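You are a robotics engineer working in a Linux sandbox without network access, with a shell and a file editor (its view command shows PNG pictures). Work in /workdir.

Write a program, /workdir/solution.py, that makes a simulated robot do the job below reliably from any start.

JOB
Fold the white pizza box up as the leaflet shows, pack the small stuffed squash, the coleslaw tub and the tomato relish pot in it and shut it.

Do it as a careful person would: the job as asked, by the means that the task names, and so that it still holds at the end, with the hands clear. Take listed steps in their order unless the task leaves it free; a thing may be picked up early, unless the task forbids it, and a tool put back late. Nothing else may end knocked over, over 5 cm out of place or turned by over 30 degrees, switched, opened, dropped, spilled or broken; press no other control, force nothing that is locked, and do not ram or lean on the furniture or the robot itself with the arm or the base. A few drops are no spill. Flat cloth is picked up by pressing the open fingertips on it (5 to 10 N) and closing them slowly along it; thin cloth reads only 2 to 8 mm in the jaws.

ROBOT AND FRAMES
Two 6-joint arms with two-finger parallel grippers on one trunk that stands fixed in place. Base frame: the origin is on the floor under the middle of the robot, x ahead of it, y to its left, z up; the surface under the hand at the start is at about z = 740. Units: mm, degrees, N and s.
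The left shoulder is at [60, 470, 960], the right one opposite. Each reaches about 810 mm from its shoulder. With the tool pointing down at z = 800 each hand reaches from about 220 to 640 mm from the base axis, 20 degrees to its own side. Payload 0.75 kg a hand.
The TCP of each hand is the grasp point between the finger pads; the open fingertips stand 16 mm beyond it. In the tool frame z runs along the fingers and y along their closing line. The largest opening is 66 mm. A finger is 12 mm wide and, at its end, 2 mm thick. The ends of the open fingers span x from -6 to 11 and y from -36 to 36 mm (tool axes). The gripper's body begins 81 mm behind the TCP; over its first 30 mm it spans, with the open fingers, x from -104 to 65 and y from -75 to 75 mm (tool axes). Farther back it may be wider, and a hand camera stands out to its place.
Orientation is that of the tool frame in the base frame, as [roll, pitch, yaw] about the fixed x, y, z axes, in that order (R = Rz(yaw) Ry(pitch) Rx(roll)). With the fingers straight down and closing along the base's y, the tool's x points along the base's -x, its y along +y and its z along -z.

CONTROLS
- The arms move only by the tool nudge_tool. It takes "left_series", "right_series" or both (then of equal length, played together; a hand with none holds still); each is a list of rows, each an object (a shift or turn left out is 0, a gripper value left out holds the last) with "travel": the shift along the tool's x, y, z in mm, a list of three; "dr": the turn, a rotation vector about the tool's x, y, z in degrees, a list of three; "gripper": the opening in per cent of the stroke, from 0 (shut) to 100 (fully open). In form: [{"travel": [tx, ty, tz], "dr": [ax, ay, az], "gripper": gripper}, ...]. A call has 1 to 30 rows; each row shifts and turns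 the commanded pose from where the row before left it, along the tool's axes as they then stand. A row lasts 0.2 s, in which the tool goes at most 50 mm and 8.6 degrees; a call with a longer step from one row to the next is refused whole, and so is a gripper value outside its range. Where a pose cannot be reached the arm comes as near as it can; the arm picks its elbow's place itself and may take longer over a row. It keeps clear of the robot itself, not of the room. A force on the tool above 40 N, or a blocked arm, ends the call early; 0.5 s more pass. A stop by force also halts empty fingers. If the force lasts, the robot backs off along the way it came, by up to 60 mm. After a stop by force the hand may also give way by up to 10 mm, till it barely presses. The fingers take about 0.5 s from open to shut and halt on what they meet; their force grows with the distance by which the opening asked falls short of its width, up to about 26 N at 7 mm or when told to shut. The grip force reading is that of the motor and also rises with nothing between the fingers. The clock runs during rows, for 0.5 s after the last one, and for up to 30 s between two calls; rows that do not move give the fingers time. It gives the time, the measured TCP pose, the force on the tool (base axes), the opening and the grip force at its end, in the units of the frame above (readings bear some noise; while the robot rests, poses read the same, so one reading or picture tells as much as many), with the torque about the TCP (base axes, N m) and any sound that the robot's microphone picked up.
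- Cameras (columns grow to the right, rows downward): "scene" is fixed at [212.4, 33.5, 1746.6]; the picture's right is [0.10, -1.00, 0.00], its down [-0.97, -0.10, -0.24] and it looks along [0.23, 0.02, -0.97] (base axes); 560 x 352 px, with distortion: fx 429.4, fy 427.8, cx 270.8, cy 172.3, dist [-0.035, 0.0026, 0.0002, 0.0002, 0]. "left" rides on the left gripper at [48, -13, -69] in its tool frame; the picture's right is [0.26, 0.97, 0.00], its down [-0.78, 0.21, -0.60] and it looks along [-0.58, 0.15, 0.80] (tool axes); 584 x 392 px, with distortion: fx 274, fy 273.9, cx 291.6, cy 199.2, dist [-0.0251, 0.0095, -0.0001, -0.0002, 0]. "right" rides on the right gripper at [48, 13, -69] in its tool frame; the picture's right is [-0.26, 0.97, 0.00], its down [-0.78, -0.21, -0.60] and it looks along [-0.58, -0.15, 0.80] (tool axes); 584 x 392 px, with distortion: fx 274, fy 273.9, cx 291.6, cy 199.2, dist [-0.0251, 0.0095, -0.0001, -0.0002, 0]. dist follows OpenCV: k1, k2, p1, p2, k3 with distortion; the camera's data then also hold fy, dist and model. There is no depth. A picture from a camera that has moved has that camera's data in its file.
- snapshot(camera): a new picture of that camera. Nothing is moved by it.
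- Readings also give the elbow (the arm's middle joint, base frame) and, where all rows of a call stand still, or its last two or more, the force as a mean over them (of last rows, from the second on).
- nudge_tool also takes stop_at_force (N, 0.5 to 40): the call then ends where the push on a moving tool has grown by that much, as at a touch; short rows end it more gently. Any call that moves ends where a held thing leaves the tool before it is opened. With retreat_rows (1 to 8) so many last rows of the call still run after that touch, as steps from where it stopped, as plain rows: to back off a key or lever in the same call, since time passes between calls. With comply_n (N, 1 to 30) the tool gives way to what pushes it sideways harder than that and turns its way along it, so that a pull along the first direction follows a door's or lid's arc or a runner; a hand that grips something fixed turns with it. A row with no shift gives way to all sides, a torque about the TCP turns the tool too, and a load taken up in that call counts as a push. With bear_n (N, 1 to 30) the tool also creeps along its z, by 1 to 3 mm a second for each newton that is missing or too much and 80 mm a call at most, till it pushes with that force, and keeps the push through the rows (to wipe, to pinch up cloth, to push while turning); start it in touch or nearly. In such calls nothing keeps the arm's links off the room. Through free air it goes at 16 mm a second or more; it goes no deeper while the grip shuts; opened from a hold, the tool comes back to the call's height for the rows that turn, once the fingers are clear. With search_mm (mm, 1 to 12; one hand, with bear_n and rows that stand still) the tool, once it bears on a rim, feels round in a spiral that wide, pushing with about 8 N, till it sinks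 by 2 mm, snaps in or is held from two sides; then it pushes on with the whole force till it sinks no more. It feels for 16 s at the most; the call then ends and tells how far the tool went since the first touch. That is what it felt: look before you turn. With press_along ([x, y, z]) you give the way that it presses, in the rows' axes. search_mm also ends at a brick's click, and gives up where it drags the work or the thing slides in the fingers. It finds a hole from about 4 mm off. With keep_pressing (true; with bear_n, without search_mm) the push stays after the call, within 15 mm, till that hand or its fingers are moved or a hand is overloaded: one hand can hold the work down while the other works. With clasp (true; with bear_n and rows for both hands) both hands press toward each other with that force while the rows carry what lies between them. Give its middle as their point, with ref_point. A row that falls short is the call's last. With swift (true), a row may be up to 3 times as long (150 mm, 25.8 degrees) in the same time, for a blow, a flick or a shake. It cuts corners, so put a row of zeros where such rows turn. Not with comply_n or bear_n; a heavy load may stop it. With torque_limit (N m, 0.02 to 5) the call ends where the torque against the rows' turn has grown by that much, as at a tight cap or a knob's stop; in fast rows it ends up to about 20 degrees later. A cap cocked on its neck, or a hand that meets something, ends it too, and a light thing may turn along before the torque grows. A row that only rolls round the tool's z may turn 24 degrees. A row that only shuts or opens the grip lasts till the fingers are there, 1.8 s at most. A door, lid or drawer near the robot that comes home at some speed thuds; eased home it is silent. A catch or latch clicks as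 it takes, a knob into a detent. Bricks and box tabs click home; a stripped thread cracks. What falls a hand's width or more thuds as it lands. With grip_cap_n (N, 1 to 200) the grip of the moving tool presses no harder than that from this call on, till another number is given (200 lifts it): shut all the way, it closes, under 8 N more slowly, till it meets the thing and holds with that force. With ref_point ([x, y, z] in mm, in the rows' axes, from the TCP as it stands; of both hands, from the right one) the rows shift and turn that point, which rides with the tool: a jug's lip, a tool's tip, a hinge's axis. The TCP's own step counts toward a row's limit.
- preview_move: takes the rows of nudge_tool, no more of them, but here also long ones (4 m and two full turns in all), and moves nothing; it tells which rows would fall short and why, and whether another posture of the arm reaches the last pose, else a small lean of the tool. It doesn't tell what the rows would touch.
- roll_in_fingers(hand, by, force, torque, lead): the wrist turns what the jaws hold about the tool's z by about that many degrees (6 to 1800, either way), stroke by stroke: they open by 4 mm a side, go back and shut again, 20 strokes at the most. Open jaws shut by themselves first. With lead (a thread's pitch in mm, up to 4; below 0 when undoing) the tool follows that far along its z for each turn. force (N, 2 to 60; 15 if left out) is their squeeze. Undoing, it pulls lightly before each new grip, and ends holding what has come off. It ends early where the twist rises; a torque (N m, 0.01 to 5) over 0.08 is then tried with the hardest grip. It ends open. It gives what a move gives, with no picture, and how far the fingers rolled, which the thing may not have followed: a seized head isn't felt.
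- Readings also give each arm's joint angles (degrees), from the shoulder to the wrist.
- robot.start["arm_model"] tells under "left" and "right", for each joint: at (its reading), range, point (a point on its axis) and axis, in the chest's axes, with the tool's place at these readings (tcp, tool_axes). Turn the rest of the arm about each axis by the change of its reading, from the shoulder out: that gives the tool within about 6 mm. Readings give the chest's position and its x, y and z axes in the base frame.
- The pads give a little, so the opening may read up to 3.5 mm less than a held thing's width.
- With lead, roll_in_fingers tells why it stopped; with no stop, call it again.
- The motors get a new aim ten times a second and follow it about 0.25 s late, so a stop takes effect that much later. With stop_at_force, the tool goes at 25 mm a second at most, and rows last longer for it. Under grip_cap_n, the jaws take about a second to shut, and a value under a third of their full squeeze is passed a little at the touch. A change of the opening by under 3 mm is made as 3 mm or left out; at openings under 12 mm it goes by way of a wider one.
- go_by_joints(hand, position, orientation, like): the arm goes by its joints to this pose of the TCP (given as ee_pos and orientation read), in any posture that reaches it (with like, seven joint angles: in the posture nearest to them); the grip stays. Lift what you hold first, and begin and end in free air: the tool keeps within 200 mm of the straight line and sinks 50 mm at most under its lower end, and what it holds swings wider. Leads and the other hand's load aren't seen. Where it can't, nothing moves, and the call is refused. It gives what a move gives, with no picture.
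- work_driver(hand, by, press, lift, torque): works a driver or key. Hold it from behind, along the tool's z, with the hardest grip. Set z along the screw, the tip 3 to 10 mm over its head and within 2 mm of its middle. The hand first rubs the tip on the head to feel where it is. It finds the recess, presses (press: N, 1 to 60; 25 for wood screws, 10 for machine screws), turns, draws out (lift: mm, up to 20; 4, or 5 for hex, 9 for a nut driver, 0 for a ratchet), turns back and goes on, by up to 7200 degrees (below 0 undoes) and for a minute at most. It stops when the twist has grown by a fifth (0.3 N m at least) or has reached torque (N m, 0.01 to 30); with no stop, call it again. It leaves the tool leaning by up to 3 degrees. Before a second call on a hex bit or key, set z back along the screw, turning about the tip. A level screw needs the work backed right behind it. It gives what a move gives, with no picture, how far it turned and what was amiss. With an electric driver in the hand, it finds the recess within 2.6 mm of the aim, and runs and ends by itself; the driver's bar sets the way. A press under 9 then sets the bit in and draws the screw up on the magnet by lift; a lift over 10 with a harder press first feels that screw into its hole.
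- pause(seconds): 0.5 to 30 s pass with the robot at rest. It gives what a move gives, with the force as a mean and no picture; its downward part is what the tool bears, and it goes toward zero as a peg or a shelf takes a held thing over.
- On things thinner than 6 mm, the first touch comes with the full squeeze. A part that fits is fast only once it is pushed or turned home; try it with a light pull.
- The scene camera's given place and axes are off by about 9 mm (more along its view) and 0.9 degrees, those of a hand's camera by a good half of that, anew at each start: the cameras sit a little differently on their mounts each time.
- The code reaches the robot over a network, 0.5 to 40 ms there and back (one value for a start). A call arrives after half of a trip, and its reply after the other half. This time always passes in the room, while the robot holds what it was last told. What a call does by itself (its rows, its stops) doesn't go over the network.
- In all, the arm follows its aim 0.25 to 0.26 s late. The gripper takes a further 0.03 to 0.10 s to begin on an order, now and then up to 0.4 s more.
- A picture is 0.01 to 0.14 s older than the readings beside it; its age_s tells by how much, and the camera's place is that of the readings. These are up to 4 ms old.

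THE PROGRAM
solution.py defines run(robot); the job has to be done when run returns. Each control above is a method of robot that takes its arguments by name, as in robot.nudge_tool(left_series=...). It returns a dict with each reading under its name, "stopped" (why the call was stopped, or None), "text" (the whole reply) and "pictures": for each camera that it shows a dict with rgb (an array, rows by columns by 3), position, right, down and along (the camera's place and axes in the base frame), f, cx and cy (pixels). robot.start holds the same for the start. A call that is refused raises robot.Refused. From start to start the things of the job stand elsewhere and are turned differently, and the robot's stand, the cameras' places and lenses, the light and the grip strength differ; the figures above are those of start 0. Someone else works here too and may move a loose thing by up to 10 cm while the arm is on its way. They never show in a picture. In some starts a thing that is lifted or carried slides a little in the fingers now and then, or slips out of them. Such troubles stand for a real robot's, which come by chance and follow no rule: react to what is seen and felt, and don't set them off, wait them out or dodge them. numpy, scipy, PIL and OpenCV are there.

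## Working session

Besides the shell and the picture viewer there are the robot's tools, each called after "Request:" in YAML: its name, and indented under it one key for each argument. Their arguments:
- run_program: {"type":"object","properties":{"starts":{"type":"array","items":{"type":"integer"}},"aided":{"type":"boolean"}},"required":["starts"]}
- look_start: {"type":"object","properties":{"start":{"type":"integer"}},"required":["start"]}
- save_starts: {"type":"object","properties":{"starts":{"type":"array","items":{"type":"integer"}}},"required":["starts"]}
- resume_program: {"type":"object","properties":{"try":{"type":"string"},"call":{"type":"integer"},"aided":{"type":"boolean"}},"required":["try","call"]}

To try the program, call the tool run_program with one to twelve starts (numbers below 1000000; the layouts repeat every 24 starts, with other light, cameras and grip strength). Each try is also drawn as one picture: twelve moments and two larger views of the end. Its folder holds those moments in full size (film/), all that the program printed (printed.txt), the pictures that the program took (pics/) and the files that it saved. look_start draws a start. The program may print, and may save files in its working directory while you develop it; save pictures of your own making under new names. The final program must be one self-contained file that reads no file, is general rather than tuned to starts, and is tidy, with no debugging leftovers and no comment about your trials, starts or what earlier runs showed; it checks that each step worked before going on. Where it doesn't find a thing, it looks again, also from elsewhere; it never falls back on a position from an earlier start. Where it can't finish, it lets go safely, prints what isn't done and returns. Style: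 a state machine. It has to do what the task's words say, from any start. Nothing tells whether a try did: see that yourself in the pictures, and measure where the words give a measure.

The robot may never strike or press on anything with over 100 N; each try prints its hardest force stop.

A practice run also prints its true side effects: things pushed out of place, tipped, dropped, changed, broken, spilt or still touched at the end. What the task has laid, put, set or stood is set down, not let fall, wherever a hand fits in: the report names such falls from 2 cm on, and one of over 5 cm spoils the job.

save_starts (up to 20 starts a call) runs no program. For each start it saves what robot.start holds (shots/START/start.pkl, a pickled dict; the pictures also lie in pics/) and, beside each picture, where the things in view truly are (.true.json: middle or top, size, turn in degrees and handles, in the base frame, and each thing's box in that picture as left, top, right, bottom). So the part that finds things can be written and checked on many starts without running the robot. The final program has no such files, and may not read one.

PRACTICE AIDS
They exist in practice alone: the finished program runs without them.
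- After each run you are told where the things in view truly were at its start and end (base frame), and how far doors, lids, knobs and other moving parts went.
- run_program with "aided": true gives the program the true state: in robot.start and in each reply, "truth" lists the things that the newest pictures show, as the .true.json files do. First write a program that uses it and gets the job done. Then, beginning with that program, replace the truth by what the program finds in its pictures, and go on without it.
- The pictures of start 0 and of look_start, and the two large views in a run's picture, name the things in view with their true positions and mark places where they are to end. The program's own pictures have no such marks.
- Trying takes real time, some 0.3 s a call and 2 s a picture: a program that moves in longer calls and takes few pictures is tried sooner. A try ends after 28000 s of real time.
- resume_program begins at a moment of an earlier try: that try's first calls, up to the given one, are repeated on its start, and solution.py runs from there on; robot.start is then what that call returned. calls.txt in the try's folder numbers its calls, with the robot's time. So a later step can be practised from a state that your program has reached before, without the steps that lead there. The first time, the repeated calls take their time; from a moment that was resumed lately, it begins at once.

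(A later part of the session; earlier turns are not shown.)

```bash
cd /workdir; cat src/a_geom.py src/b_arm.py
```

```text
"""Fold the pizza box, pack the food into it and shut it.

The box is followed with a hinged model that is fitted to the edges in the pictures.
The right hand folds, the left hand packs, and both tuck the lid's wings in.
Lengths are in mm, angles in degrees and forces in N.
"""
import collections
import copy
import itertools
from typing import NamedTuple

import cv2
import numpy as np
from scipy.optimize import least_squares
from scipy.sparse import csgraph, csr_matrix
from scipy.spatial import ConvexHull, cKDTree
from scipy.spatial.transform import Rotation

X, Y, Z = np.eye(3)
NOWHERE = np.zeros(3)
TABLE = 740.0


class Setback(Exception):
    """A step could not be carried out; it may be tried again."""


# ---------------------------------------------------------------- geometry

def sind(a):
    return np.sin(np.radians(a))


def cosd(a):
    return np.cos(np.radians(a))


def atand(y, x):
    return np.degrees(np.arctan2(y, x))


def vec(*values):
    return np.array(values, float)


def norm(v):
    return np.linalg.norm(v, axis=-1)


def unit(v):
    return np.asarray(v, float) / norm(v)[..., None]


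def wrap(a):
    return (a + 180) % 360 - 180


def turn(rotvec):
    return Rotation.from_rotvec(np.array(rotvec, float), degrees=True).as_matrix()


def rotvec(matrix):
    return Rotation.from_matrix(matrix).as_rotvec(degrees=True)


def about(axis, angle):
    """Rotation about the x, y or z axis (0, 1, 2) by an angle or an array of angles."""
    c, s = cosd(angle), sind(angle)
    i, j = (axis + 1) % 3, (axis + 2) % 3
    matrix = np.zeros(np.shape(c) + (3, 3))
    matrix[..., axis, axis] = 1
    matrix[..., i, i] = matrix[..., j, j] = c
    matrix[..., j, i], matrix[..., i, j] = s, -s
    return matrix


def squared_up(matrix):
    u, _, v = np.linalg.svd(matrix)
    return u @ v


def frame(along, closing):
    """Tool orientation with the fingers along one direction, closing along the other."""
    z = unit(along)
    y = unit(np.asarray(closing, float) - z * (z @ closing))
    return np.column_stack([np.cross(y, z), y, z])


def lean(heading, tilt):
    """Tool orientation with the camera facing a heading and the fingers tilted toward it."""
    ahead = vec(cosd(heading), sind(heading), 0)
    return frame(ahead * sind(tilt) - Z * cosd(tilt), np.cross(Z, ahead))


# ---------------------------------------------------------------- arms

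OPEN = 66.0
UPPER_ARM, FOREARM, HAND_LENGTH, ELBOW_OFFSET = 305.94, 300.0, 200.0, 11.31
SHOULDER = {1: vec(60, -470, 960), -1: vec(60, 470, 960)}
JOINT_LOW = vec(-174, -103, 25, -174, 8, -174)
JOINT_HIGH = vec(174, 69, 176, 174, 125, 174)
BACKLASH = vec(.14, .66, .4, .1, .2, .15)
COMPLIANCE = vec(.8, .17, .3, .6, .25, 1.5)  # degrees per N m
PLATFORM_FRONT, PLATFORM_TOP = 172.0, 842.0
HULL = np.array([(x, y * s, z) for x, y, z in [(3, 36, 15), (0, 49, -30), (0, 58, -55), (0, 76, -81), (40, 53, -81),
                                                (57, 10, -81), (-40, 53, -81), (-104, 35, -105), (-104, 35, -160),
                                                (70, 50, -160)] for s in (-1, 1)], float)


def off_platform(points):
    """How far points are from the platform that the robot stands on."""
    return np.maximum(points[..., 0] - PLATFORM_FRONT, 3 * (points[..., 2] - PLATFORM_TOP))


def fingertip(finger, width):
    """End of a finger (+1 or -1 along the tool's y, 0 midway) in the tool frame."""
    return vec(3.1, finger * width / 2, 14.6)


def nominal_mount(side):
    """Place and axes (right, down, along) of a hand's camera in the tool frame."""
    axes = np.array([[-.259 * side, .966, 0], [-.776, -.208 * side, -.596], [-.576, -.154 * side, .803]])
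    return vec(48, 13 * side, -69), squared_up(axes.T)


class Way(NamedTuple):
    """A waypoint: where a fingertip is to be, and how the hand stands and pushes there."""
    point: np.ndarray
    axes: np.ndarray
    width: float = OPEN
    finger: int = 0
    push: np.ndarray = NOWHERE
    grip: float = None  # the opening to ask for, where it is less than the width held

    def tcp(self):
        return self.point - self.axes @ fingertip(self.finger, self.width)

    def shifted(self, by):
        return self._replace(point=self.point + by)

    def placed(self, box):
        """This waypoint of the box's frame in the room."""
        return self._replace(point=box.at(*self.point), axes=box.axes @ self.axes, push=box.axes @ self.push)


def forward(side, joints):
    q = np.moveaxis(joints, -1, 0)
    waist = about(2, side * q[0])
    elbow = SHOULDER[side] + UPPER_ARM * (waist @ about(1, q[1] + ELBOW_OFFSET))[..., 2]
    forearm = waist @ about(1, q[1] + q[2])
    axes = forearm @ about(2, side * q[3]) @ about(1, q[4]) @ about(2, side * q[5])
    return elbow + FOREARM * forearm[..., 2] + HAND_LENGTH * axes[..., 2], axes


def inverse(side, tcp, axes):
    """Joint angles for a pose or an array of poses; out of reach, the elbow comes out straight."""
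    wrist = tcp - HAND_LENGTH * axes[..., 2] - SHOULDER[side]
    waist = atand(wrist[..., 1], wrist[..., 0])
    c = np.clip((norm(wrist) ** 2 - UPPER_ARM ** 2 - FOREARM ** 2) / (2 * UPPER_ARM * FOREARM), -1, 1)
    bend = np.degrees(np.arccos(c))
    upper = atand(norm(wrist[..., :2]), wrist[..., 2]) - atand(FOREARM * sind(bend), UPPER_ARM + FOREARM * c)
    m = np.swapaxes(about(2, waist) @ about(1, upper + bend), -1, -2) @ axes
    return np.stack([side * waist, upper - ELBOW_OFFSET, bend + ELBOW_OFFSET,
                     side * atand(m[..., 1, 2], m[..., 0, 2]),
                     np.degrees(np.arccos(np.clip(m[..., 2, 2], -1, 1))),
                     side * atand(m[..., 2, 1], -m[..., 2, 0])], -1)


def sag(side, q, push):
    """How far the joints must be driven on for the fingertips to push with this force."""
    tcp = forward(side, q)[0]
    levers = np.array([forward(side, q + step)[0] - tcp for step in np.eye(6) * .01])
    return COMPLIANCE * (levers @ push) / 1000 / np.radians(.01)


class Aim(NamedTuple):
    """What a hand has been told."""
    joints: np.ndarray
    sent: tuple
    width: float
    grip: float
    play: np.ndarray = np.zeros(6)
    sag: np.ndarray = np.zeros(6)
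    push: np.ndarray = NOWHERE


class Hand:
    """One arm: its readings, its calibration and the rows that take it along waypoints."""

    def __init__(self, name, reading):
        self.name = name
        self.side = 1 if name == "right" else -1
        self.camera = nominal_mount(self.side)
        self.offsets, self.shift = np.zeros(6), NOWHERE
        self.calibrated = False
        self.amends, self.twist = NOWHERE, np.eye(3)  # what the last picture or touch adds to the calibration
        self.caution = 0  # reach that is given up after moves have fallen short
        self.read(reading)
        self.restart()

    def read(self, reading):
        self.reading = (vec(*reading[self.name + "_ee_pos"]),
                        Rotation.from_euler("xyz", reading[self.name + "_orientation"], degrees=True).as_matrix())
        self.opening = reading[self.name + "_opening"]
        self.force = vec(*reading[self.name + "_contact_force"])
        self.joints = inverse(self.side, *self.reading)

    def restart(self):
        """After a stop the robot takes the measured pose as its command."""
        self.aim = Aim(self.joints, self.reading, self.opening, self.opening)
        self.bias, self.bias_known = np.zeros(6), np.zeros(6, bool)

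    def pose(self, joints=None):
        tcp, axes = forward(self.side, (self.joints if joints is None else joints) + self.offsets)
        return tcp + self.shift + self.amends, self.twist @ axes

    def solve(self, tcp, axes):
        return inverse(self.side, tcp - self.shift - self.amends, self.twist.T @ axes) - self.offsets

    def spare(self, tcps, axes):
        """About how many mm the joints have to spare along a row of poses, or along each of many rows."""
        q = self.solve(tcps, axes)
        read_tcps, read_axes = forward(self.side, q)
        spare = np.minimum(np.minimum(q - JOINT_LOW, JOINT_HIGH - q) * [3, 6, 1.7, 2, 2, 2],
                           off_platform(read_tcps[..., None, :] + HULL @ np.swapaxes(read_axes, -1, -2)).min(-1)[..., None] - 2)
        wrist = q[..., 4] * np.exp(1j * np.radians(q[..., 3]))  # it must not pass through straight between two poses
        bend = np.abs(wrist[..., :-1, None] + np.diff(wrist)[..., None] * [.25, .5, .75]).min((-2, -1), initial=90)
        flips = np.abs(np.diff(q, axis=-2)).max((-2, -1), initial=0) > 150
        return np.minimum(spare.min((-2, -1)), 4 * (bend - JOINT_LOW[4])) - self.caution - 500 * flips

    def within_reach(self, way):
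        """The waypoint, drawn toward the shoulder as far as the arm's length demands."""
        inward = unit((SHOULDER[self.side] - way.point) * [1, 1, 0])
        nearer = (way.shifted(inward * by) for by in range(0, 150, 6))
        return next((near for near in nearer if self.solve(near.tcp(), near.axes)[2] > JOINT_LOW[2] + 2), way)

    def raised(self, by):
        """The hand has turned out to be so much higher than was thought."""
        self.amends = self.amends + Z * by

    def tip(self, finger=0):
        tcp, axes = self.pose()
        return tcp + axes @ fingertip(finger, self.opening)

    def here(self):
        """The present aim as a waypoint."""
        tcp, axes = self.pose(self.aim.joints)
        return Way(tcp + axes @ fingertip(0, self.aim.width), axes, self.aim.width,
                   grip=self.aim.grip if self.aim.grip < self.aim.width - 3 else None)

    def calibrate(self, sightings, box, known):
        """Fit the joints' offsets to pairs of joint readings and fits of a box that lay still. Returns that box.

        Unless its place is known, it is taken to lie where the readings put it on average.
        """
        relative = [(fit.box.local(fit.view.pivot), fit.box.axes.T @ fit.view.axes @ self.camera[1].T, 1 / max(fit.blur, 1.5))
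                    for _, fit in sightings]
        read = np.mean([forward(self.side, joints)[0] for joints, _ in sightings], 0)

        def misfit(x):
            there, poses = box.moved(x[9:11], x[11]), [forward(self.side, joints + x[:6]) for joints, _ in sightings]
            errors = [weight * np.append(there.at(*tcp) - pose[0] - x[6:9], 3 * rotvec(there.axes @ axes @ pose[1].T))
                      for (tcp, axes, weight), pose in zip(relative, poses)]
            away = np.mean([tcp for tcp, _ in poses], 0) + x[6:9] - read
            return np.concatenate([*errors, x[:6] / [1.5, 3, 3, 3, 3, 4], x[6:9] / 20, x[9:] * [1, 1, 4] if known else away[:2]])

        result = least_squares(misfit, np.zeros(12), loss="soft_l1", f_scale=1.5)
        if np.sqrt(np.mean(result.fun[:6 * len(sightings)] ** 2)) > 2.5:
            raise Setback(f"the {self.name} camera's pictures disagree")
        self.offsets, self.shift, self.calibrated = result.x[:6], result.x[6:9], True
        self.amends, self.twist = NOWHERE, np.eye(3)
        return box.moved(result.x[9:11], result.x[11])

    def learn_bias(self, gain=.6):
        """At rest in free air, what the joints lag by beyond their play is added to later commands."""
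        if norm(self.force) < 9:
            lag, taken_up = inverse(self.side, *self.aim.sent) - self.joints - self.bias, np.abs(self.aim.play) > .95 * BACKLASH
            play = np.where(taken_up, self.aim.play, np.clip(lag, -BACKLASH, BACKLASH))
            self.bias = self.bias + np.where(self.bias_known, gain, 1) * (lag - play)
            self.bias_known = self.bias_known | taken_up

    def close_in(self):
        """Have the next row drive the joints through their play to the aim."""
        self.learn_bias(1)
        short = self.aim.joints - self.joints
        self.aim = self.aim._replace(play=np.where(np.abs(short) > BACKLASH / 6 + .03, np.sign(short) * BACKLASH, self.aim.play))

    def settle(self, push):
        """Take the pose that the hand has got to as its aim, and what it was told beyond that as this push."""
        self.aim = self.aim._replace(joints=self.joints, width=self.opening, push=push, sag=sag(self.side, self.joints, push))
        self.bias = inverse(self.side, *self.aim.sent) - self.joints - self.aim.play - self.aim.sag

    def rows(self, ways, step, swing):
        """Rows for the waypoints, each with the aim that holds after it."""
        aim, due, rows = self.aim, self.aim.grip, []
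        for way in ways:
            start, (tcp, axes) = aim, self.pose(aim.joints)
            spin, point = rotvec(axes.T @ way.axes), tcp + axes @ fingertip(way.finger, aim.width)
            loaded = np.any(way.push) or np.any(aim.push)
            count = max(norm(way.tcp() - tcp) / step, norm(spin) / swing, norm(way.push - aim.push) / 7,
                        abs(way.width - aim.width) / (11 if loaded else OPEN), 1)
            count = int(np.ceil(count - 1e-6))
            for u in np.arange(1, count + 1) / count:
                target = Way(point + u * (way.point - point), axes @ turn(spin * u),
                             start.width + u * (way.width - start.width), way.finger,
                             (1 - u) * start.push + u * way.push)
                row, aim = self._row(aim, target)
                aim = self._with_grip(row, aim, due if way.grip is None else way.grip, 3)
                due = target.width if way.grip is None else way.grip
                rows.append((row, aim))
        row = {"travel": [0, 0, 0]}
        aim = self._with_grip(row, aim, due, 2)
        return rows + [(row, aim)] * ("gripper" in row)

    def _row(self, aim, way):
        """One row, with the joints' play and sag under the push added to the command."""
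        q = self.solve(way.tcp(), way.axes)
        beyond = np.maximum(JOINT_LOW - q, q - JOINT_HIGH)
        if np.any((beyond > 0) & (beyond > np.maximum(JOINT_LOW - aim.joints, aim.joints - JOINT_HIGH) + .2)):
            raise Setback(f"the {self.name} arm does not reach there")
        give = sag(self.side, q, way.push) if np.any(way.push) else np.zeros(6)
        play = np.clip(aim.play + 1.5 * (q - aim.joints), -BACKLASH, BACKLASH)
        play = np.clip(play + 1.5 * (give - aim.sag), -BACKLASH, BACKLASH)
        tcp, axes = forward(self.side, q + give + play + self.bias)
        sent_tcp, sent_axes = aim.sent
        travel, spin = sent_axes.T @ (tcp - sent_tcp), rotvec(sent_axes.T @ axes)
        excess = max(1, norm(spin) / 8.5, norm(travel) / 49)
        travel, spin = travel / excess, spin / excess
        sent = sent_tcp + sent_axes @ travel, sent_axes @ turn(spin)
        return {"travel": travel.tolist(), "dr": spin.tolist()}, Aim(q, sent, way.width, aim.grip, play, give, way.push)

    @staticmethod
    def _with_grip(row, aim, opening, least):
        opening = OPEN if opening > OPEN - 3.5 else max(opening, 0)
        if abs(opening - aim.grip) < least:
            return aim
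        row["gripper"] = float(100 * opening / OPEN)
        return aim._replace(grip=opening)


class Body:
    """Both hands and the robot's calls."""

    def __init__(self, robot):
        self.robot = robot
        self.left, self.right = Hand("left", robot.start), Hand("right", robot.start)
        self.hands = {-1: self.left, 1: self.right}
        self.heard, self.overloaded = "", False

    def _take(self, reply):
        for hand in self.hands.values():
            hand.read(reply)
        self.overloaded = "force" in (reply["stopped"] or "")
        self.heard += "".join(line for line in reply["text"].splitlines() if line.startswith("heard"))

    def wait(self, seconds):
        self._take(self.robot.pause(seconds=seconds))

    def picture(self, camera):
        return self.robot.snapshot(camera=camera)["pictures"][camera]

    def go(self, paths, step=35, swing=8, free=False, **options):
        """Take each hand along its waypoints; tells whether the move ran to its end."""
        series = {hand: hand.rows(ways, step, swing) for hand, ways in paths.items()}
        length = max(map(len, series.values()))
        for rows in series.values():
            rows += [({"travel": [0, 0, 0]}, rows[-1][1])] * (length - len(rows))
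        for first in range(0, length, 30):
            parts = {hand: rows[first:first + 30] for hand, rows in series.items()}
            reply = self.robot.nudge_tool(**{hand.name + "_series": [row for row, _ in rows]
                                             for hand, rows in parts.items()}, **options)
            self._take(reply)
            for hand, rows in parts.items():
                hand.aim = rows[-1][1]
            fell_short = "out of reach" in reply["text"]
            if reply["stopped"] or fell_short:
                for hand in parts:
                    hand.restart()
                    hand.caution += 4 * fell_short
                if fell_short:
                    raise Setback("a move fell short")
                return False
        if free:
            for hand in series:
                hand.learn_bias()
        return True

    def move(self, hand, ways, **options):
        return self.go({hand: ways}, **options)

    def bear(self, hand, ways, each=3, **options):
        """Waypoints under load, a few to a call, with the robot keeping up the downward push."""
        for first in range(0, len(ways), each):
            part = ways[first:first + each]
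            press = -part[-1].push[2]
            keep = {"bear_n": float(press - 4), "press_along": (-part[len(part) // 2].axes[2]).tolist()}
            if not self.move(hand, part, swing=6, **(keep if press >= 18 and hand.aim.push[2] < -12 else {}), **options):
                return False
        return True

    def glide(self, hand, ways, **options):
        """A move through free air, which nothing should stop."""
        if not self.move(hand, ways, free=True, **options):
            raise Setback(f"the {hand.name} hand met something")

    def home_in(self, hand, ways, within=1.5, **options):
        """Glide along the waypoints and take out what the hand then stands beside the last one."""
        self.glide(hand, ways, **options)
        for _ in range(2):
            if norm((hand.pose()[0] - ways[-1].tcp()) * [1, 1, .5]) > within and norm(hand.force) < 9:
                hand.close_in()
                self.move(hand, ways[-1:])

    def route(self, hand, way, height):
        """Waypoints up to a height above the table, over by the joints, and down to the waypoint."""
        start = hand.here()
        ends = [hand.within_reach(w.shifted(Z * max(0, TABLE + height - w.point[2]))) for w in (start, way)]
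        first, last = (np.clip(hand.solve(w.tcp(), w.axes), JOINT_LOW + 1, JOINT_HIGH - 1) for w in ends)
        ways = []
        for u in np.linspace(0, 1, int(np.abs(last - first).max() / 20) + 2):
            tcp, axes = hand.pose(first + u * (last - first))
            point = tcp + axes @ fingertip(0, 0)
            point[2] = max(point[2], min(ends[0].point[2], ends[1].point[2]) - 5)
            ways.append(hand.within_reach(start._replace(point=point, axes=axes)))
        return ways + [way]

    def travel(self, hand, way, height=80):
        if norm(hand.tip(way.finger) - way.point) > 60:
            hand.amends, hand.twist = NOWHERE, np.eye(3)
        self.glide(hand, self.route(hand, way, height) + [way], step=45)

    def park(self, hands, height):
        """Draw hands back in front of their shoulders, clear of the work and of the scene camera's view."""
        spots = {hand: Way(vec(330, -540 * hand.side, 990), lean(0, 0)) for hand in hands}
        paths = {hand: self.route(hand, way, height) for hand, way in spots.items() if norm(hand.tip() - way.point) > 40}
        if paths and not self.go(paths, step=45, free=True):
            raise Setback("a hand met something")

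    def let_go(self):
        """Open the hands that are down at the work and draw them up out of it."""
        for hand in self.hands.values():
            way = hand.here()._replace(grip=None)
            if way.point[2] < TABLE + 230:
                opened = way._replace(width=min(OPEN, hand.opening + 25))
                back = opened.shifted(-30 * way.axes[:, 2])
                try:
                    self.move(hand, [opened, opened, back, back.shifted(Z * 70), back.shifted(Z * 70)._replace(width=OPEN)], step=20)
                except (Setback, self.robot.Refused):
                    hand.restart()
```

```bash
cd /workdir; cat src/e_room.py src/f_work.py
```

```text
# ---------------------------------------------------------------- the room

def outline_of(box, every=9):
    """Points along the panels' edges, in the box's own frame."""
    origins, axes = box._replace(centre=NOWHERE, yaw=0).frames()
    panel = SHEET.panel[::every]
    return origins[panel] + np.einsum("nij,nj->ni", axes[panel], SHEET.points[::every])


def hull_of(way):
    """Points on the outside of a hand that stands at a waypoint."""
    narrowing = np.sign(HULL[:, 1]) * (HULL[:, 2] > -60) * (OPEN - way.width) / 2
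    return way.tcp() + (HULL - np.outer(narrowing, Y)) @ way.axes.T


def gap(way, points):
    """About how near a hand that stands at a waypoint comes to any of these points."""
    hull, lens = hull_of(way), way.tcp() + np.array([(66, 28, -66), (66, -28, -66)]) @ way.axes.T
    parts = hull[HULL[:, 2] >= -81], np.vstack([hull[HULL[:, 2] <= -81], lens])
    faces = [ConvexHull(part).equations for part in parts]
    return min((points @ face[:, :3].T + face[:, 3]).max(1).min() for face in faces)


class Places(NamedTuple):
    """Many places for the box at once."""
    centres: np.ndarray
    yaws: np.ndarray

    @classmethod
    def of(cls, *boxes):
        return cls(np.array([box.centre for box in boxes]), vec(*(box.yaw for box in boxes)))

    @classmethod
    def around(cls, box, turned):
        """A grid of places on the table, the first of which is the box's own."""
        def line(own, pitch, low, high):
            return [*np.arange(own, max(high, own + 1), pitch), *np.arange(own - pitch, low, -pitch)]

        x, y, yaw = np.array(list(itertools.product(line(box.centre[0], 12, 295, 545), line(box.centre[1], 20, -440, 55),
                                                    line(box.yaw, 10, -105, 45) if turned else [box.yaw]))).T
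        return cls(np.column_stack([x, y, np.full(len(x), TABLE)]), yaw)

    def some(self, which):
        return Places(self.centres[which], self.yaws[which])

    def neighbours(self):
        """The pairs of places that lie next to each other, and how far apart they are."""
        spots = np.column_stack([self.centres[:, :2], self.yaws])
        a, b = cKDTree(spots / (12, 20, 10)).query_pairs(1.8, output_type="ndarray").T
        return a, b, norm((spots[a] - spots[b]) * (1, 1, 3))

    def at(self, points):
        return self.centres[:, None] + np.asarray(points, float) @ about(2, -self.yaws)


class Room:
    """A map of the table top: its near edge, the tall leaflet, and all else that is not bare."""

    CELL = 4
    CORNER = vec(0, -1100)
    SHAPE = 260, 460

    def __init__(self, box, views):
        cells = self.CORNER + self.CELL * np.moveaxis(np.indices(self.SHAPE), 0, -1)
        cells = np.dstack([cells, np.full(self.SHAPE, TABLE)])
        bare, white, card = np.zeros((3, *self.SHAPE), "u1")
        for panel in PANELS:
            corners = np.array([box.at(*corner, 0)[:2] for corner in panel.outline])
            cv2.fillConvexPoly(card, np.int32((corners - self.CORNER) / self.CELL + .5)[:, ::-1], 1)
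        for view in views:
            pixels, steep = view.pixels(cells), unit(view.eye - cells)[..., 2] > .35
            green = cv2.erode((view.green > .55).astype("f4") * (1 - view.hidden), np.ones((3, 3), "u1"))
            bright = (view.channels[0] < -np.log(110) / .3) * (1 - view.hidden)
            bare |= steep & (view.sample(green, pixels) > .5)
            white |= steep & (view.sample(bright, pixels) > .5)
        self.edge = self.CORNER[0] + self.CELL * np.argmax(bare.sum(1) > 25)
        clear = bare | self._morph(card, cv2.MORPH_DILATE, 20) | (cells[..., 0] < self.edge + 8)
        things = self._morph(1 - self._morph(clear, cv2.MORPH_CLOSE, 28), cv2.MORPH_CLOSE, 20)
        white = self._morph(self._morph(white & things, cv2.MORPH_CLOSE, 12), cv2.MORPH_OPEN, 76)
        count, labels = cv2.connectedComponents(white)
        tall = np.zeros(self.SHAPE, "u1")
        if count > 1:
            sheet = cv2.findNonZero((labels == 1 + np.bincount(labels.ravel())[1:].argmax()).astype("u1"))
            tall = things & self._morph(cv2.fillConvexPoly(tall, cv2.convexHull(sheet), 1), cv2.MORPH_DILATE, 76)
        self.tall, self.low = self._distance(tall), self._distance(things & (1 - tall))

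    def _morph(self, mask, operation, size):
        return cv2.morphologyEx(mask, operation, cv2.getStructuringElement(cv2.MORPH_ELLIPSE, (size // self.CELL,) * 2))

    def _distance(self, mask):
        """Distance from the marked cells, below zero among them."""
        outside, inside = (np.minimum(cv2.distanceTransform(m, cv2.DIST_L2, 5), 200) for m in (1 - mask, mask))
        return self.CELL * (outside - inside)

    def clearance(self, points, low=True):
        """How far points are from the robot's platform, from the leaflet, which leans back, and from low things."""
        row, column = (np.clip(((points[..., k] - self.CORNER[k]) / self.CELL + .5).astype("i4"), 0, self.SHAPE[k] - 1)
                       for k in (0, 1))
        height = points[..., 2] - TABLE
        room = np.minimum(off_platform(points) + 6, self.tall[row, column] + .3 * height)
        return np.minimum(room, np.maximum(self.low[row, column], 2 * (height - 50)) + 10) if low else room

    def leeway(self, hand, ways, places, low=True):
        """For each place of the box, the mm that a hand has to spare along these waypoints of the box's frame."""
        spare = hand.spare(places.at([way.tcp() for way in ways]),
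                           about(2, places.yaws)[:, None] @ np.array([way.axes for way in ways]))
        for way in ways:
            spare = np.minimum(spare, self.clearance(places.at(hull_of(way)), low).min(1) + 8)
        return spare

    def footing(self, points, places):
        """For each place of the box, how far from the table's near edge these points of its frame lie."""
        return places.at(points)[..., 0].min(1) - self.edge

    def berth(self, box, places, drift=0):
        """For each place, the mm that the box has to spare after a drift toward its back.

        Its flaps may overhang the table's near edge.
        """
        floor = [(x * SIDE_X, y * WALL_Y - drift, 0) for x in (-1, 1) for y in (-1, 1)]
        return np.minimum(self.clearance(places.at(outline_of(box) - Y * drift)).min(1) + 5, self.footing(floor, places) + 40)


# ---------------------------------------------------------------- the workplace

# Doubts for a look: of the box's place and yaw, and of the camera's height and tilt.
HELD, NUDGED, LOST = (6, 2, .5, .5), (14, 4, 2, .5), (50, 14, 2, .5)
FROM_ABOVE = (14, 4, 10, 1), (110, 24, 10, 1)
ENOUGH, AMPLE = 25, 50  # mm to spare
BOARD = 10
TABLE_MIDDLE = vec(480, 40, TABLE)
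# Places for a look at the box: heading from the arm's own, distance, height, tilt and roll.
VIEWPOINTS = ((30, 130, 170, -10, 0), (-30, 100, 170, -10, 0), (90, 100, 150, 0, 0), (40, 0, 95, 0, -35), (-50, 0, 95, 0, 35),
              (-90, 60, 150, 0, 0), (0, 160, 130, 15, 0), (30, 170, 140, 20, -20), (0, 130, 100, 25, 25),
              (-30, 170, 140, 20, 20), (-15, 130, 100, 25, -25), (0, 210, 180, 0, 0), (15, 220, 160, 5, -25))


class Step:
    """Something to do to the box. For planning it names its hands' key waypoints, by side, in the box's frame."""
    keys = more_keys = {}
    spots = ()  # where fingertips bear, which has to be on the table
    DRIFTS = (0,)  # of the box toward its back

    def margin(self, work, places):
        margins = [work.room.leeway(work.hands[side], ways, places) for side, ways in (*self.keys.items(), *self.more_keys.items())]
        if self.spots:
            margins.append(work.room.footing(self.spots, places) + 12)
        return np.min(margins, 0)


class Drag(Step):
    """Press on the middle of the flat blank and draw it over the table."""
    PRESS, STEERS = 9, False

    def __init__(self, heading):
        self.way = Way(vec(0, -72, CARD), lean(heading, 0))
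        self.keys, self.spots = {1: [self.way]}, [self.way.point]

    def carry(self, work, path):
        hand = work.right
        work.approach(hand, self.way.shifted(Z * 80))
        work.glide(hand, work.placed([self.way.shifted(Z * 8)]))
        work.touch(hand, self.way._replace(push=-Z * self.PRESS))
        onward = unit(np.gradient([box.centre for box in path], axis=0) + 1e-6)
        work.move(hand, [self.way.placed(box)._replace(push=self.PRESS * (.45 * pull - Z)) for box, pull in zip(path, onward)], step=25)
        work.box = path[-1]
        work.withdraw(hand, [self.way, self.way.shifted(Z * 80)])


class Slide(Step):
    """Pinch a wall that stands and steer the box by it."""
    STEERS = True

    def __init__(self, point, across):
        self.way = Way(point, frame(-Z, across), 24)
        self.keys = {1: [self.way, self.way.shifted(Z * 60)]}

    def carry(self, work, path):
        hand, above = work.right, self.way.shifted(Z * 60)._replace(width=OPEN)
        pinched = self.way._replace(width=4, grip=0)
        work.park([work.left], work.ceiling())
        work.approach(hand, above)
        work.home_in(hand, work.placed([self.way.shifted(Z * 34)]), within=2.5)
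        work.glide(hand, work.placed([self.way]))
        work.move(hand, work.placed([pinched] * 3), grip_cap_n=200)
        if 1 < hand.opening < 12:
            work.move(hand, [pinched.shifted(Z).placed(box) for box in path], step=25)
            work.box = path[-1]
        work.withdraw(hand, [self.way.shifted(Z)] * 2 + [self.way.shifted(Z * 34), above])


class Workplace(Body):
    """The robot together with what it knows of the box and the room."""

    def __init__(self, robot):
        super().__init__(robot)
        self.box = Box(vec(420, -150, TABLE), 0)
        self.room = self.scene_camera = None
        self.setbacks = 0  # in a row; each leads to another of the options for a step
        self.items, self.packed, self.misses = {}, {}, []  # foods on the table, where packed ones stood, false sightings

    # -- seeing

    def scene_view(self, picture):
        given = vec(*picture["position"]), squared_up(np.array([picture[k] for k in ("right", "down", "along")]).T)
        return View(picture, *(self.scene_camera or given), self.box.centre)

    @staticmethod
    def hand_view(hand, picture, joints=None):
        (tcp, axes), (eye, lens) = hand.pose(joints), hand.camera
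        return View(picture, tcp + axes @ eye, axes @ lens, tcp)

    def fit(self, view, doubts):
        """The best fit to a view, searched for ever more widely until one is convincing; None without a good one."""
        raised = CARRIED @ np.abs(self.box.angles) > 8
        expected, fits = self.box._replace(doubts=np.maximum(self.box.doubts, np.where(raised, 2, .7))), []
        for doubt in doubts:
            fits.append(locate(view, expected, doubt))
            if fits[-1].good() and fits[-1].share > .75:
                break
        return max((fit for fit in fits if fit.good()), key=lambda fit: fit.score, default=None)

    def see(self, hand, doubts=(NUDGED, LOST)):
        """Bring the box, and the hand's height and tilt, up to date from its camera; tells whether that worked."""
        view = self.hand_view(hand, self.picture(hand.name))
        fit = self.fit(view, doubts)
        if fit:
            self.box = fit.box
            hand.raised(fit.view.pivot[2] - view.pivot[2])
            hand.twist = fit.view.axes @ view.axes.T @ hand.twist
        return fit

    def align(self, hand):
        """Make a hand agree with the other one about where the box is."""
        known = self.box
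        if self.see(hand):
            tcp = hand.pose()[0]
            apart = known.at(*self.box.local(tcp)) - tcp
            if norm(apart) > 15:
                raise Setback("the box was not where it had been")
            hand.amends, hand.twist = hand.amends + apart, known.axes @ self.box.axes.T @ hand.twist
            self.box = self.box._replace(centre=known.centre, yaw=known.yaw)

    def decide(self, hand, shapes):
        """Of the shapes that the box may now have, take the one that the pictures bear out best."""
        self.box = shapes[0]
        for way in [None, *itertools.islice(self.viewpoints(hand, max(map(self.ceiling, shapes))), 3)]:
            if way:
                self.travel(hand, way, max(map(self.ceiling, shapes)))
            view, fits = self.hand_view(hand, self.picture(hand.name)), []
            for self.box in shapes:
                fits.append(self.fit(view, [NUDGED]))
            best = max(filter(None, fits), key=lambda fit: fit.score, default=None)
            if best and best.share > .72 and best.score > 25:
                self.box = best.box
                return
        self.box = shapes[0]
        self.find(hand)

    def see_from_above(self):
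        """Look for the box with the fixed camera, with both hands out of the way."""
        self.park(self.hands.values(), self.ceiling())
        picture = self.picture("scene")
        return self.fit(self.scene_view(picture), FROM_ABOVE), picture

    def moved_meanwhile(self):
        """Glance at the box from above, with the hands where they are; tells whether it is somewhere else now."""
        fit = self.fit(self.scene_view(self.picture("scene")), FROM_ABOVE)
        moved = fit and fit.share > .7 and (norm(fit.box.centre - self.box.centre) > 12 or abs(fit.box.yaw - self.box.yaw) > 6)
        if moved:
            self.box = self.box._replace(centre=fit.box.centre, yaw=fit.box.yaw)
        return moved

    def viewpoints(self, hand, top=0):
        """Waypoints from which a hand sees the box from different sides, with its wrist in different postures."""
        target = self.box.at(0, -30, 0)
        bearing, top = atand(*(target - SHOULDER[hand.side])[1::-1]), max(top, self.ceiling())
        for swing, back, height, tilt, roll in VIEWPOINTS:
            heading = bearing + swing * hand.side
            ahead = vec(cosd(heading), sind(heading), 0)
            way = Way(target - back * ahead + Z * max(height, top + 10), turn(ahead * roll * hand.side) @ lean(heading, tilt))
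            clear = self.room is None or self.room.clearance(hull_of(way)).min() > 15
            if clear and hand.spare(way.tcp()[None], way.axes[None]) > 8 and way.point[0] > PLATFORM_FRONT + 50:
                yield way

    def find(self, hand, unsure=()):
        """Look for the box from other viewpoints, then from above, until it is found and these creases are known."""
        for way in itertools.islice(self.viewpoints(hand), 3):
            self.travel(hand, way, self.ceiling())
            if self.see(hand) and all(self.box.doubts[panel] < 4 for panel in unsure):
                return
        fit = self.see_from_above()[0]
        if not fit:
            self.box = self.box._replace(doubts=np.where(self.box.angles > 5, np.maximum(self.box.doubts, 8), 2))
            raise Setback("the box is not to be seen")
        self.box = fit.box

    def spot(self, hand, item):
        """Look for a food with a hand's camera near where it stood, and note where it stands."""
        view = self.hand_view(hand, self.picture(hand.name))
        return self.note(view, self.seek(view, item.food, item.foot, 120))

    def seek(self, view, food, near=TABLE_MIDDLE, reach=400):
        """The likeliest place of a food, other than where another one stands or where it was sought in vain."""
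        taken = ([self.box.at(*other.packed().foot) for other in self.packed if other != food]
                 + [item.foot for other, item in self.items.items() if other != food])
        return Spotter(view, food).best(vec(*near[:2], TABLE + BOARD), reach, self.misses + taken, self.box)

    def note(self, view, item):
        """Take a likely sighting as known, standing in the box, on the bare table or on the board."""
        if item.score < item.food.likely:
            return None
        around = view.pixels(item.seated(TABLE).foot + Spotter.ROUND * (item.food.width / 2 + 12))
        bare = np.mean(view.sample(view.green, around[None]) > .55) > .4
        self.items[item.food] = item.seated(TABLE + (CARD if self.box.holds(item.foot) else 0 if bare else BOARD))
        return self.items[item.food]

    def lose(self, food):
        self.items.pop(food, None)

    def doubt(self, item):
        """Take a sighting to have been false, and look afresh for all the food."""
        self.items, self.misses = {}, self.misses + [item.foot]

    def check_packing(self):
        """From above, a food that shows better elsewhere than in its place is not packed after all."""
        self.park(self.hands.values(), self.ceiling())
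        view = self.scene_view(self.picture("scene"))
        for food in list(self.packed):
            item, in_place = self.seek(view, food), self.seek(view, food, self.box.at(*food.packed().foot), 24)
            if not self.box.holds(item.foot) and item.score > in_place.score + .15 and self.note(view, item):
                del self.packed[food]

    def find_food(self, foods):
        """Look for these foods from above, then with the hands' cameras across the table."""
        self.park(self.hands.values(), self.ceiling())
        view = self.scene_view(self.picture("scene"))
        for food in foods:
            self.note(view, self.seek(view, food))
        for side, heading, far in ((-1, -50, 370), (-1, -25, 370), (-1, -40, 270), (-1, -65, 450), (1, 55, 400), (1, 25, 370)):
            if all(food in self.items for food in foods):
                return
            hand, ahead = self.hands[side], vec(cosd(heading), sind(heading), 0)
            self.park([self.hands[-side]], self.ceiling())
            self.travel(hand, Way(SHOULDER[side] + far * ahead + Z * 30, lean(heading, -10)), 250)
            view = self.hand_view(hand, self.picture(hand.name))
            for food in foods:
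                if food not in self.items:
                    self.note(view, self.seek(view, food, SHOULDER[side] + (far + 110) * ahead, 260))
        if any(food not in self.items for food in foods):
            self.misses = []
            raise Setback("some of the food is not to be seen")

    # -- calibration

    def survey(self):
        """Find the blank, calibrate the right arm and the fixed camera on it, and map the table."""
        self.scene_camera = None
        before = self.see_from_above()[0]
        if not before:
            self.box = self.box.moved(self.box.axes @ vec(0, 40, 0))
            self.find(self.right)
            raise Setback("the box is not to be seen from above")
        self.box = before.box
        views = self.calibrate(self.right) + [self.look_behind()]
        known, self.box = self.box, before.box
        after, picture = self.see_from_above()
        if not after or norm(after.box.centre - before.box.centre) > 6:
            raise Setback("the box was moved")
        view, self.box = after.view.carried(after.box, known), known
        self.scene_camera = view.eye, view.axes
        self.room = Room(known, views + [view, self.scene_view(self.robot.start["pictures"]["scene"])])

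    def look_behind(self):
        """A view of the table beyond the lid, where the fixed camera's picture may end."""
        hand, target = self.right, self.box.at(30, -480, 0)
        heading = np.clip(atand(*(target - SHOULDER[1])[1::-1]), -50, 0)
        self.travel(hand, Way(target + vec(-130 * cosd(heading), -130 * sind(heading), 250), lean(heading, -10)), 200)
        return self.hand_view(hand, self.picture(hand.name))

    def calibrate(self, hand):
        """Find a camera's mount and its arm's joint offsets from pictures of the box. Returns their views."""
        shots = []
        for way in itertools.islice(self.viewpoints(hand), 6):
            self.travel(hand, way, max(self.ceiling(), 95))
            shots.append((hand.joints, self.picture(hand.name)))
        agreed, camera = max((camera_mount(hand.side, picture) for _, picture in shots),
                             key=lambda result: result[0], default=(0, None))
        if agreed < .7:
            raise Setback(f"the {hand.name} fingers are not to be made out")
        hand.camera, sightings = camera, []
        for joints, picture in shots:
            view = self.hand_view(hand, picture, joints)
            expected = self.box._replace(doubts=np.minimum(self.box.doubts, 1.5))
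            fit = max((locate(view.nudged(0, tilt), expected, (16, 3, 6, 3))
                       for tilt in itertools.product((-4, 0, 4), repeat=2)), key=lambda fit: fit.score)
            fit = refine(fit.view, fit.box._replace(angles=expected.angles, doubts=expected.doubts / 2), fit.box,
                         (30, 10, 30, 10), (4, 3, 2))
            if fit.good():
                sightings.append((joints, fit))
        if len(sightings) < 3:
            raise Setback(f"the {hand.name} camera does not show the box well enough")
        self.box = hand.calibrate(sightings, self.box, known=self.room is not None)
        return [fit.view.carried(fit.box, self.box) for _, fit in sightings]

    # -- working at the box

    def placed(self, ways):
        return [way.placed(self.box) for way in ways]

    def ceiling(self, box=None):
        """A height at which the fingertips pass over the box and the food."""
        return max(75, outline_of(box or self.box)[:, 2].max() + 22)

    def approach(self, hand, way):
        """Take a hand to a waypoint over the box and look there."""
        aimed = way.placed(self.box)
        self.travel(hand, aimed, self.ceiling())
        if not self.see(hand):
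            self.find(hand)
            self.travel(hand, aimed, self.ceiling())
        if norm(way.placed(self.box).point - aimed.point) > 22:
            raise Setback("the box was not where it had been")

    def withdraw(self, hand, ways, bent=()):
        """Leave the box along the waypoints and look at what has become of it, and of these creases."""
        ways = self.placed(ways)
        if not self.move(hand, ways + ways[-1:], free=True):
            self.glide(hand, ways[-1:] * 2)
        if not self.see(hand) or any(self.box.doubts[panel] > 4 for panel in bent):
            self.find(hand, bent)

    def expect(self, panel, angle, beside=()):
        """Allow for a crease having been bent to rest at about this angle, or less, and for its neighbours yielding."""
        before = self.box.angles[panel]
        self.box = self.box.bent(panel, (before + 3 * angle) / 4, 4 + .4 * abs(angle - before))
        for other in beside:
            self.box = self.box.bent(other, self.box.angles[other], 5)

    def touch(self, hand, way):
        """Press a fingertip on the card at a waypoint, which tells the hand's true height."""
        way = way.placed(self.box)
        self.move(hand, [way._replace(push=NOWHERE), way])
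        hand.raised(way.point[2] - hand.tip(way.finger)[2])

    # -- planning

    def margins(self, options, places):
        return np.array([step.margin(self, places) for step in options])

    def scope(self, options, places):
        """The options' margins, with room for the box itself to drift."""
        berths = [self.room.berth(self.box, places, drift) + (2 if drift else 14) for drift in options[0].DRIFTS]
        return np.minimum(self.margins(options, places), np.min(berths, 0))

    def choose(self, tasks, later=()):
        """A step that has room for one of the tasks, each a list of options. The box is moved if there is none."""
        for _ in range(4):
            margins = [self.scope(options, Places.of(self.box))[:, 0] for options in tasks]
            best = max(margin.max() for margin in margins)
            if best >= ENOUGH or not self.make_room(tasks, later, best):
                break
        if best < 0:
            return None
        options, margin = next(pair for pair in zip(tasks, margins) if pair[1].max() >= min(best, ENOUGH))
        ranked = [index for index in np.argsort(-np.minimum(margin, AMPLE), kind="stable") if margin[index] >= min(best, ENOUGH)]
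        return options[ranked[self.setbacks % len(ranked)]]

    def carriers(self):
        """The ways in which the box can be moved in its present shape."""
        angles = self.box.angles
        walls = [(vec(sx * (SIDE_X + 27 * cosd(angles[side])), y, 28), X) for sx, side in SIDES.items()
                 if angles[side] > 65 for y in ((40,) if angles[BACK] > 15 else (0, -40, 40))]
        if front_locked(self.box):
            walls += [(vec(x, WALL_Y - 3, 28), Y) for x in (-10, -55)]
        return ([Slide(point, across * way_round) for point, across in walls for way_round in (1, -1)]
                + [Drag(heading) for heading in (90, 0, -90) if angles[BACK] < 15])

    def make_room(self, tasks, later, margin):
        """Move the box toward where the tasks have more room than this margin; tells whether there is such a place."""
        carriers = self.carriers()
        places = Places.around(self.box, any(carrier.STEERS for carrier in carriers))
        berth = self.room.berth(self.box, places)
        passable = berth > min(0, berth[0] - 3)
        places, berth = places.some(passable), berth[passable]
        count = len(berth)
        effort, previous = self.roads(carriers, places)
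        now, afterwards = ([np.clip(self.scope(options, places).max(0), -20, AMPLE) for options in group]
                           for group in (tasks, later))
        best = np.max(now, 0)
        remote = np.maximum(norm((places.centres - (400, -170, TABLE)) * (1.5, 1, 1)) - 130, 0)
        worth = (2 * best + .3 * sum(now) + .25 * sum(afterwards) + .5 * np.minimum(berth, 30)
                 - .035 * effort[:count] - .12 * remote)
        worth[(best < max(margin, 0) + 6) | (berth < 0)] = -np.inf
        if not np.isfinite(worth.max()):
            return False
        nodes = [worth.argmax()]
        while previous[nodes[0]] > 0:
            nodes.insert(0, previous[nodes[0]])
        leg = places.some(np.array(list(itertools.takewhile(lambda node: node >= count, nodes))) % count)
        for values in (*leg, *leg):
            values[1:-1] = (values[:-2] + values[1:-1] + values[2:]) / 3
        carriers[nodes[0] // count - 1].carry(self, [self.box._replace(centre=centre, yaw=yaw) for centre, yaw in zip(*leg)])
        return True

    def roads(self, carriers, places):
        """The least effort to get the box to each place, and the way there. Each carrier adds a layer of nodes."""
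        count, (a, b, apart) = len(places.yaws), places.neighbours()
        links = []
        for layer, (carrier, margin) in enumerate(zip(carriers, self.margins(carriers, places)), 1):
            strain, held = 1 + np.clip(30 - margin, 0, 25) / 10, np.flatnonzero(margin > 8)
            road = (margin[a] > 8) & (margin[b] > 8) & (carrier.STEERS | (np.abs(places.yaws[a] - places.yaws[b]) < 1))
            links += [(held, held + layer * count, (130 if carrier.STEERS else 190) + 30 * strain[held]),
                      (a[road] + layer * count, b[road] + layer * count, 1 + (apart * (strain[a] + strain[b]) / 2)[road])]
        first, second, effort = map(np.concatenate, zip(*links))
        graph = csr_matrix((effort, (first, second)), shape=(count * (len(carriers) + 1),) * 2)
        return csgraph.dijkstra(graph, directed=False, indices=0, return_predecessors=True)
```

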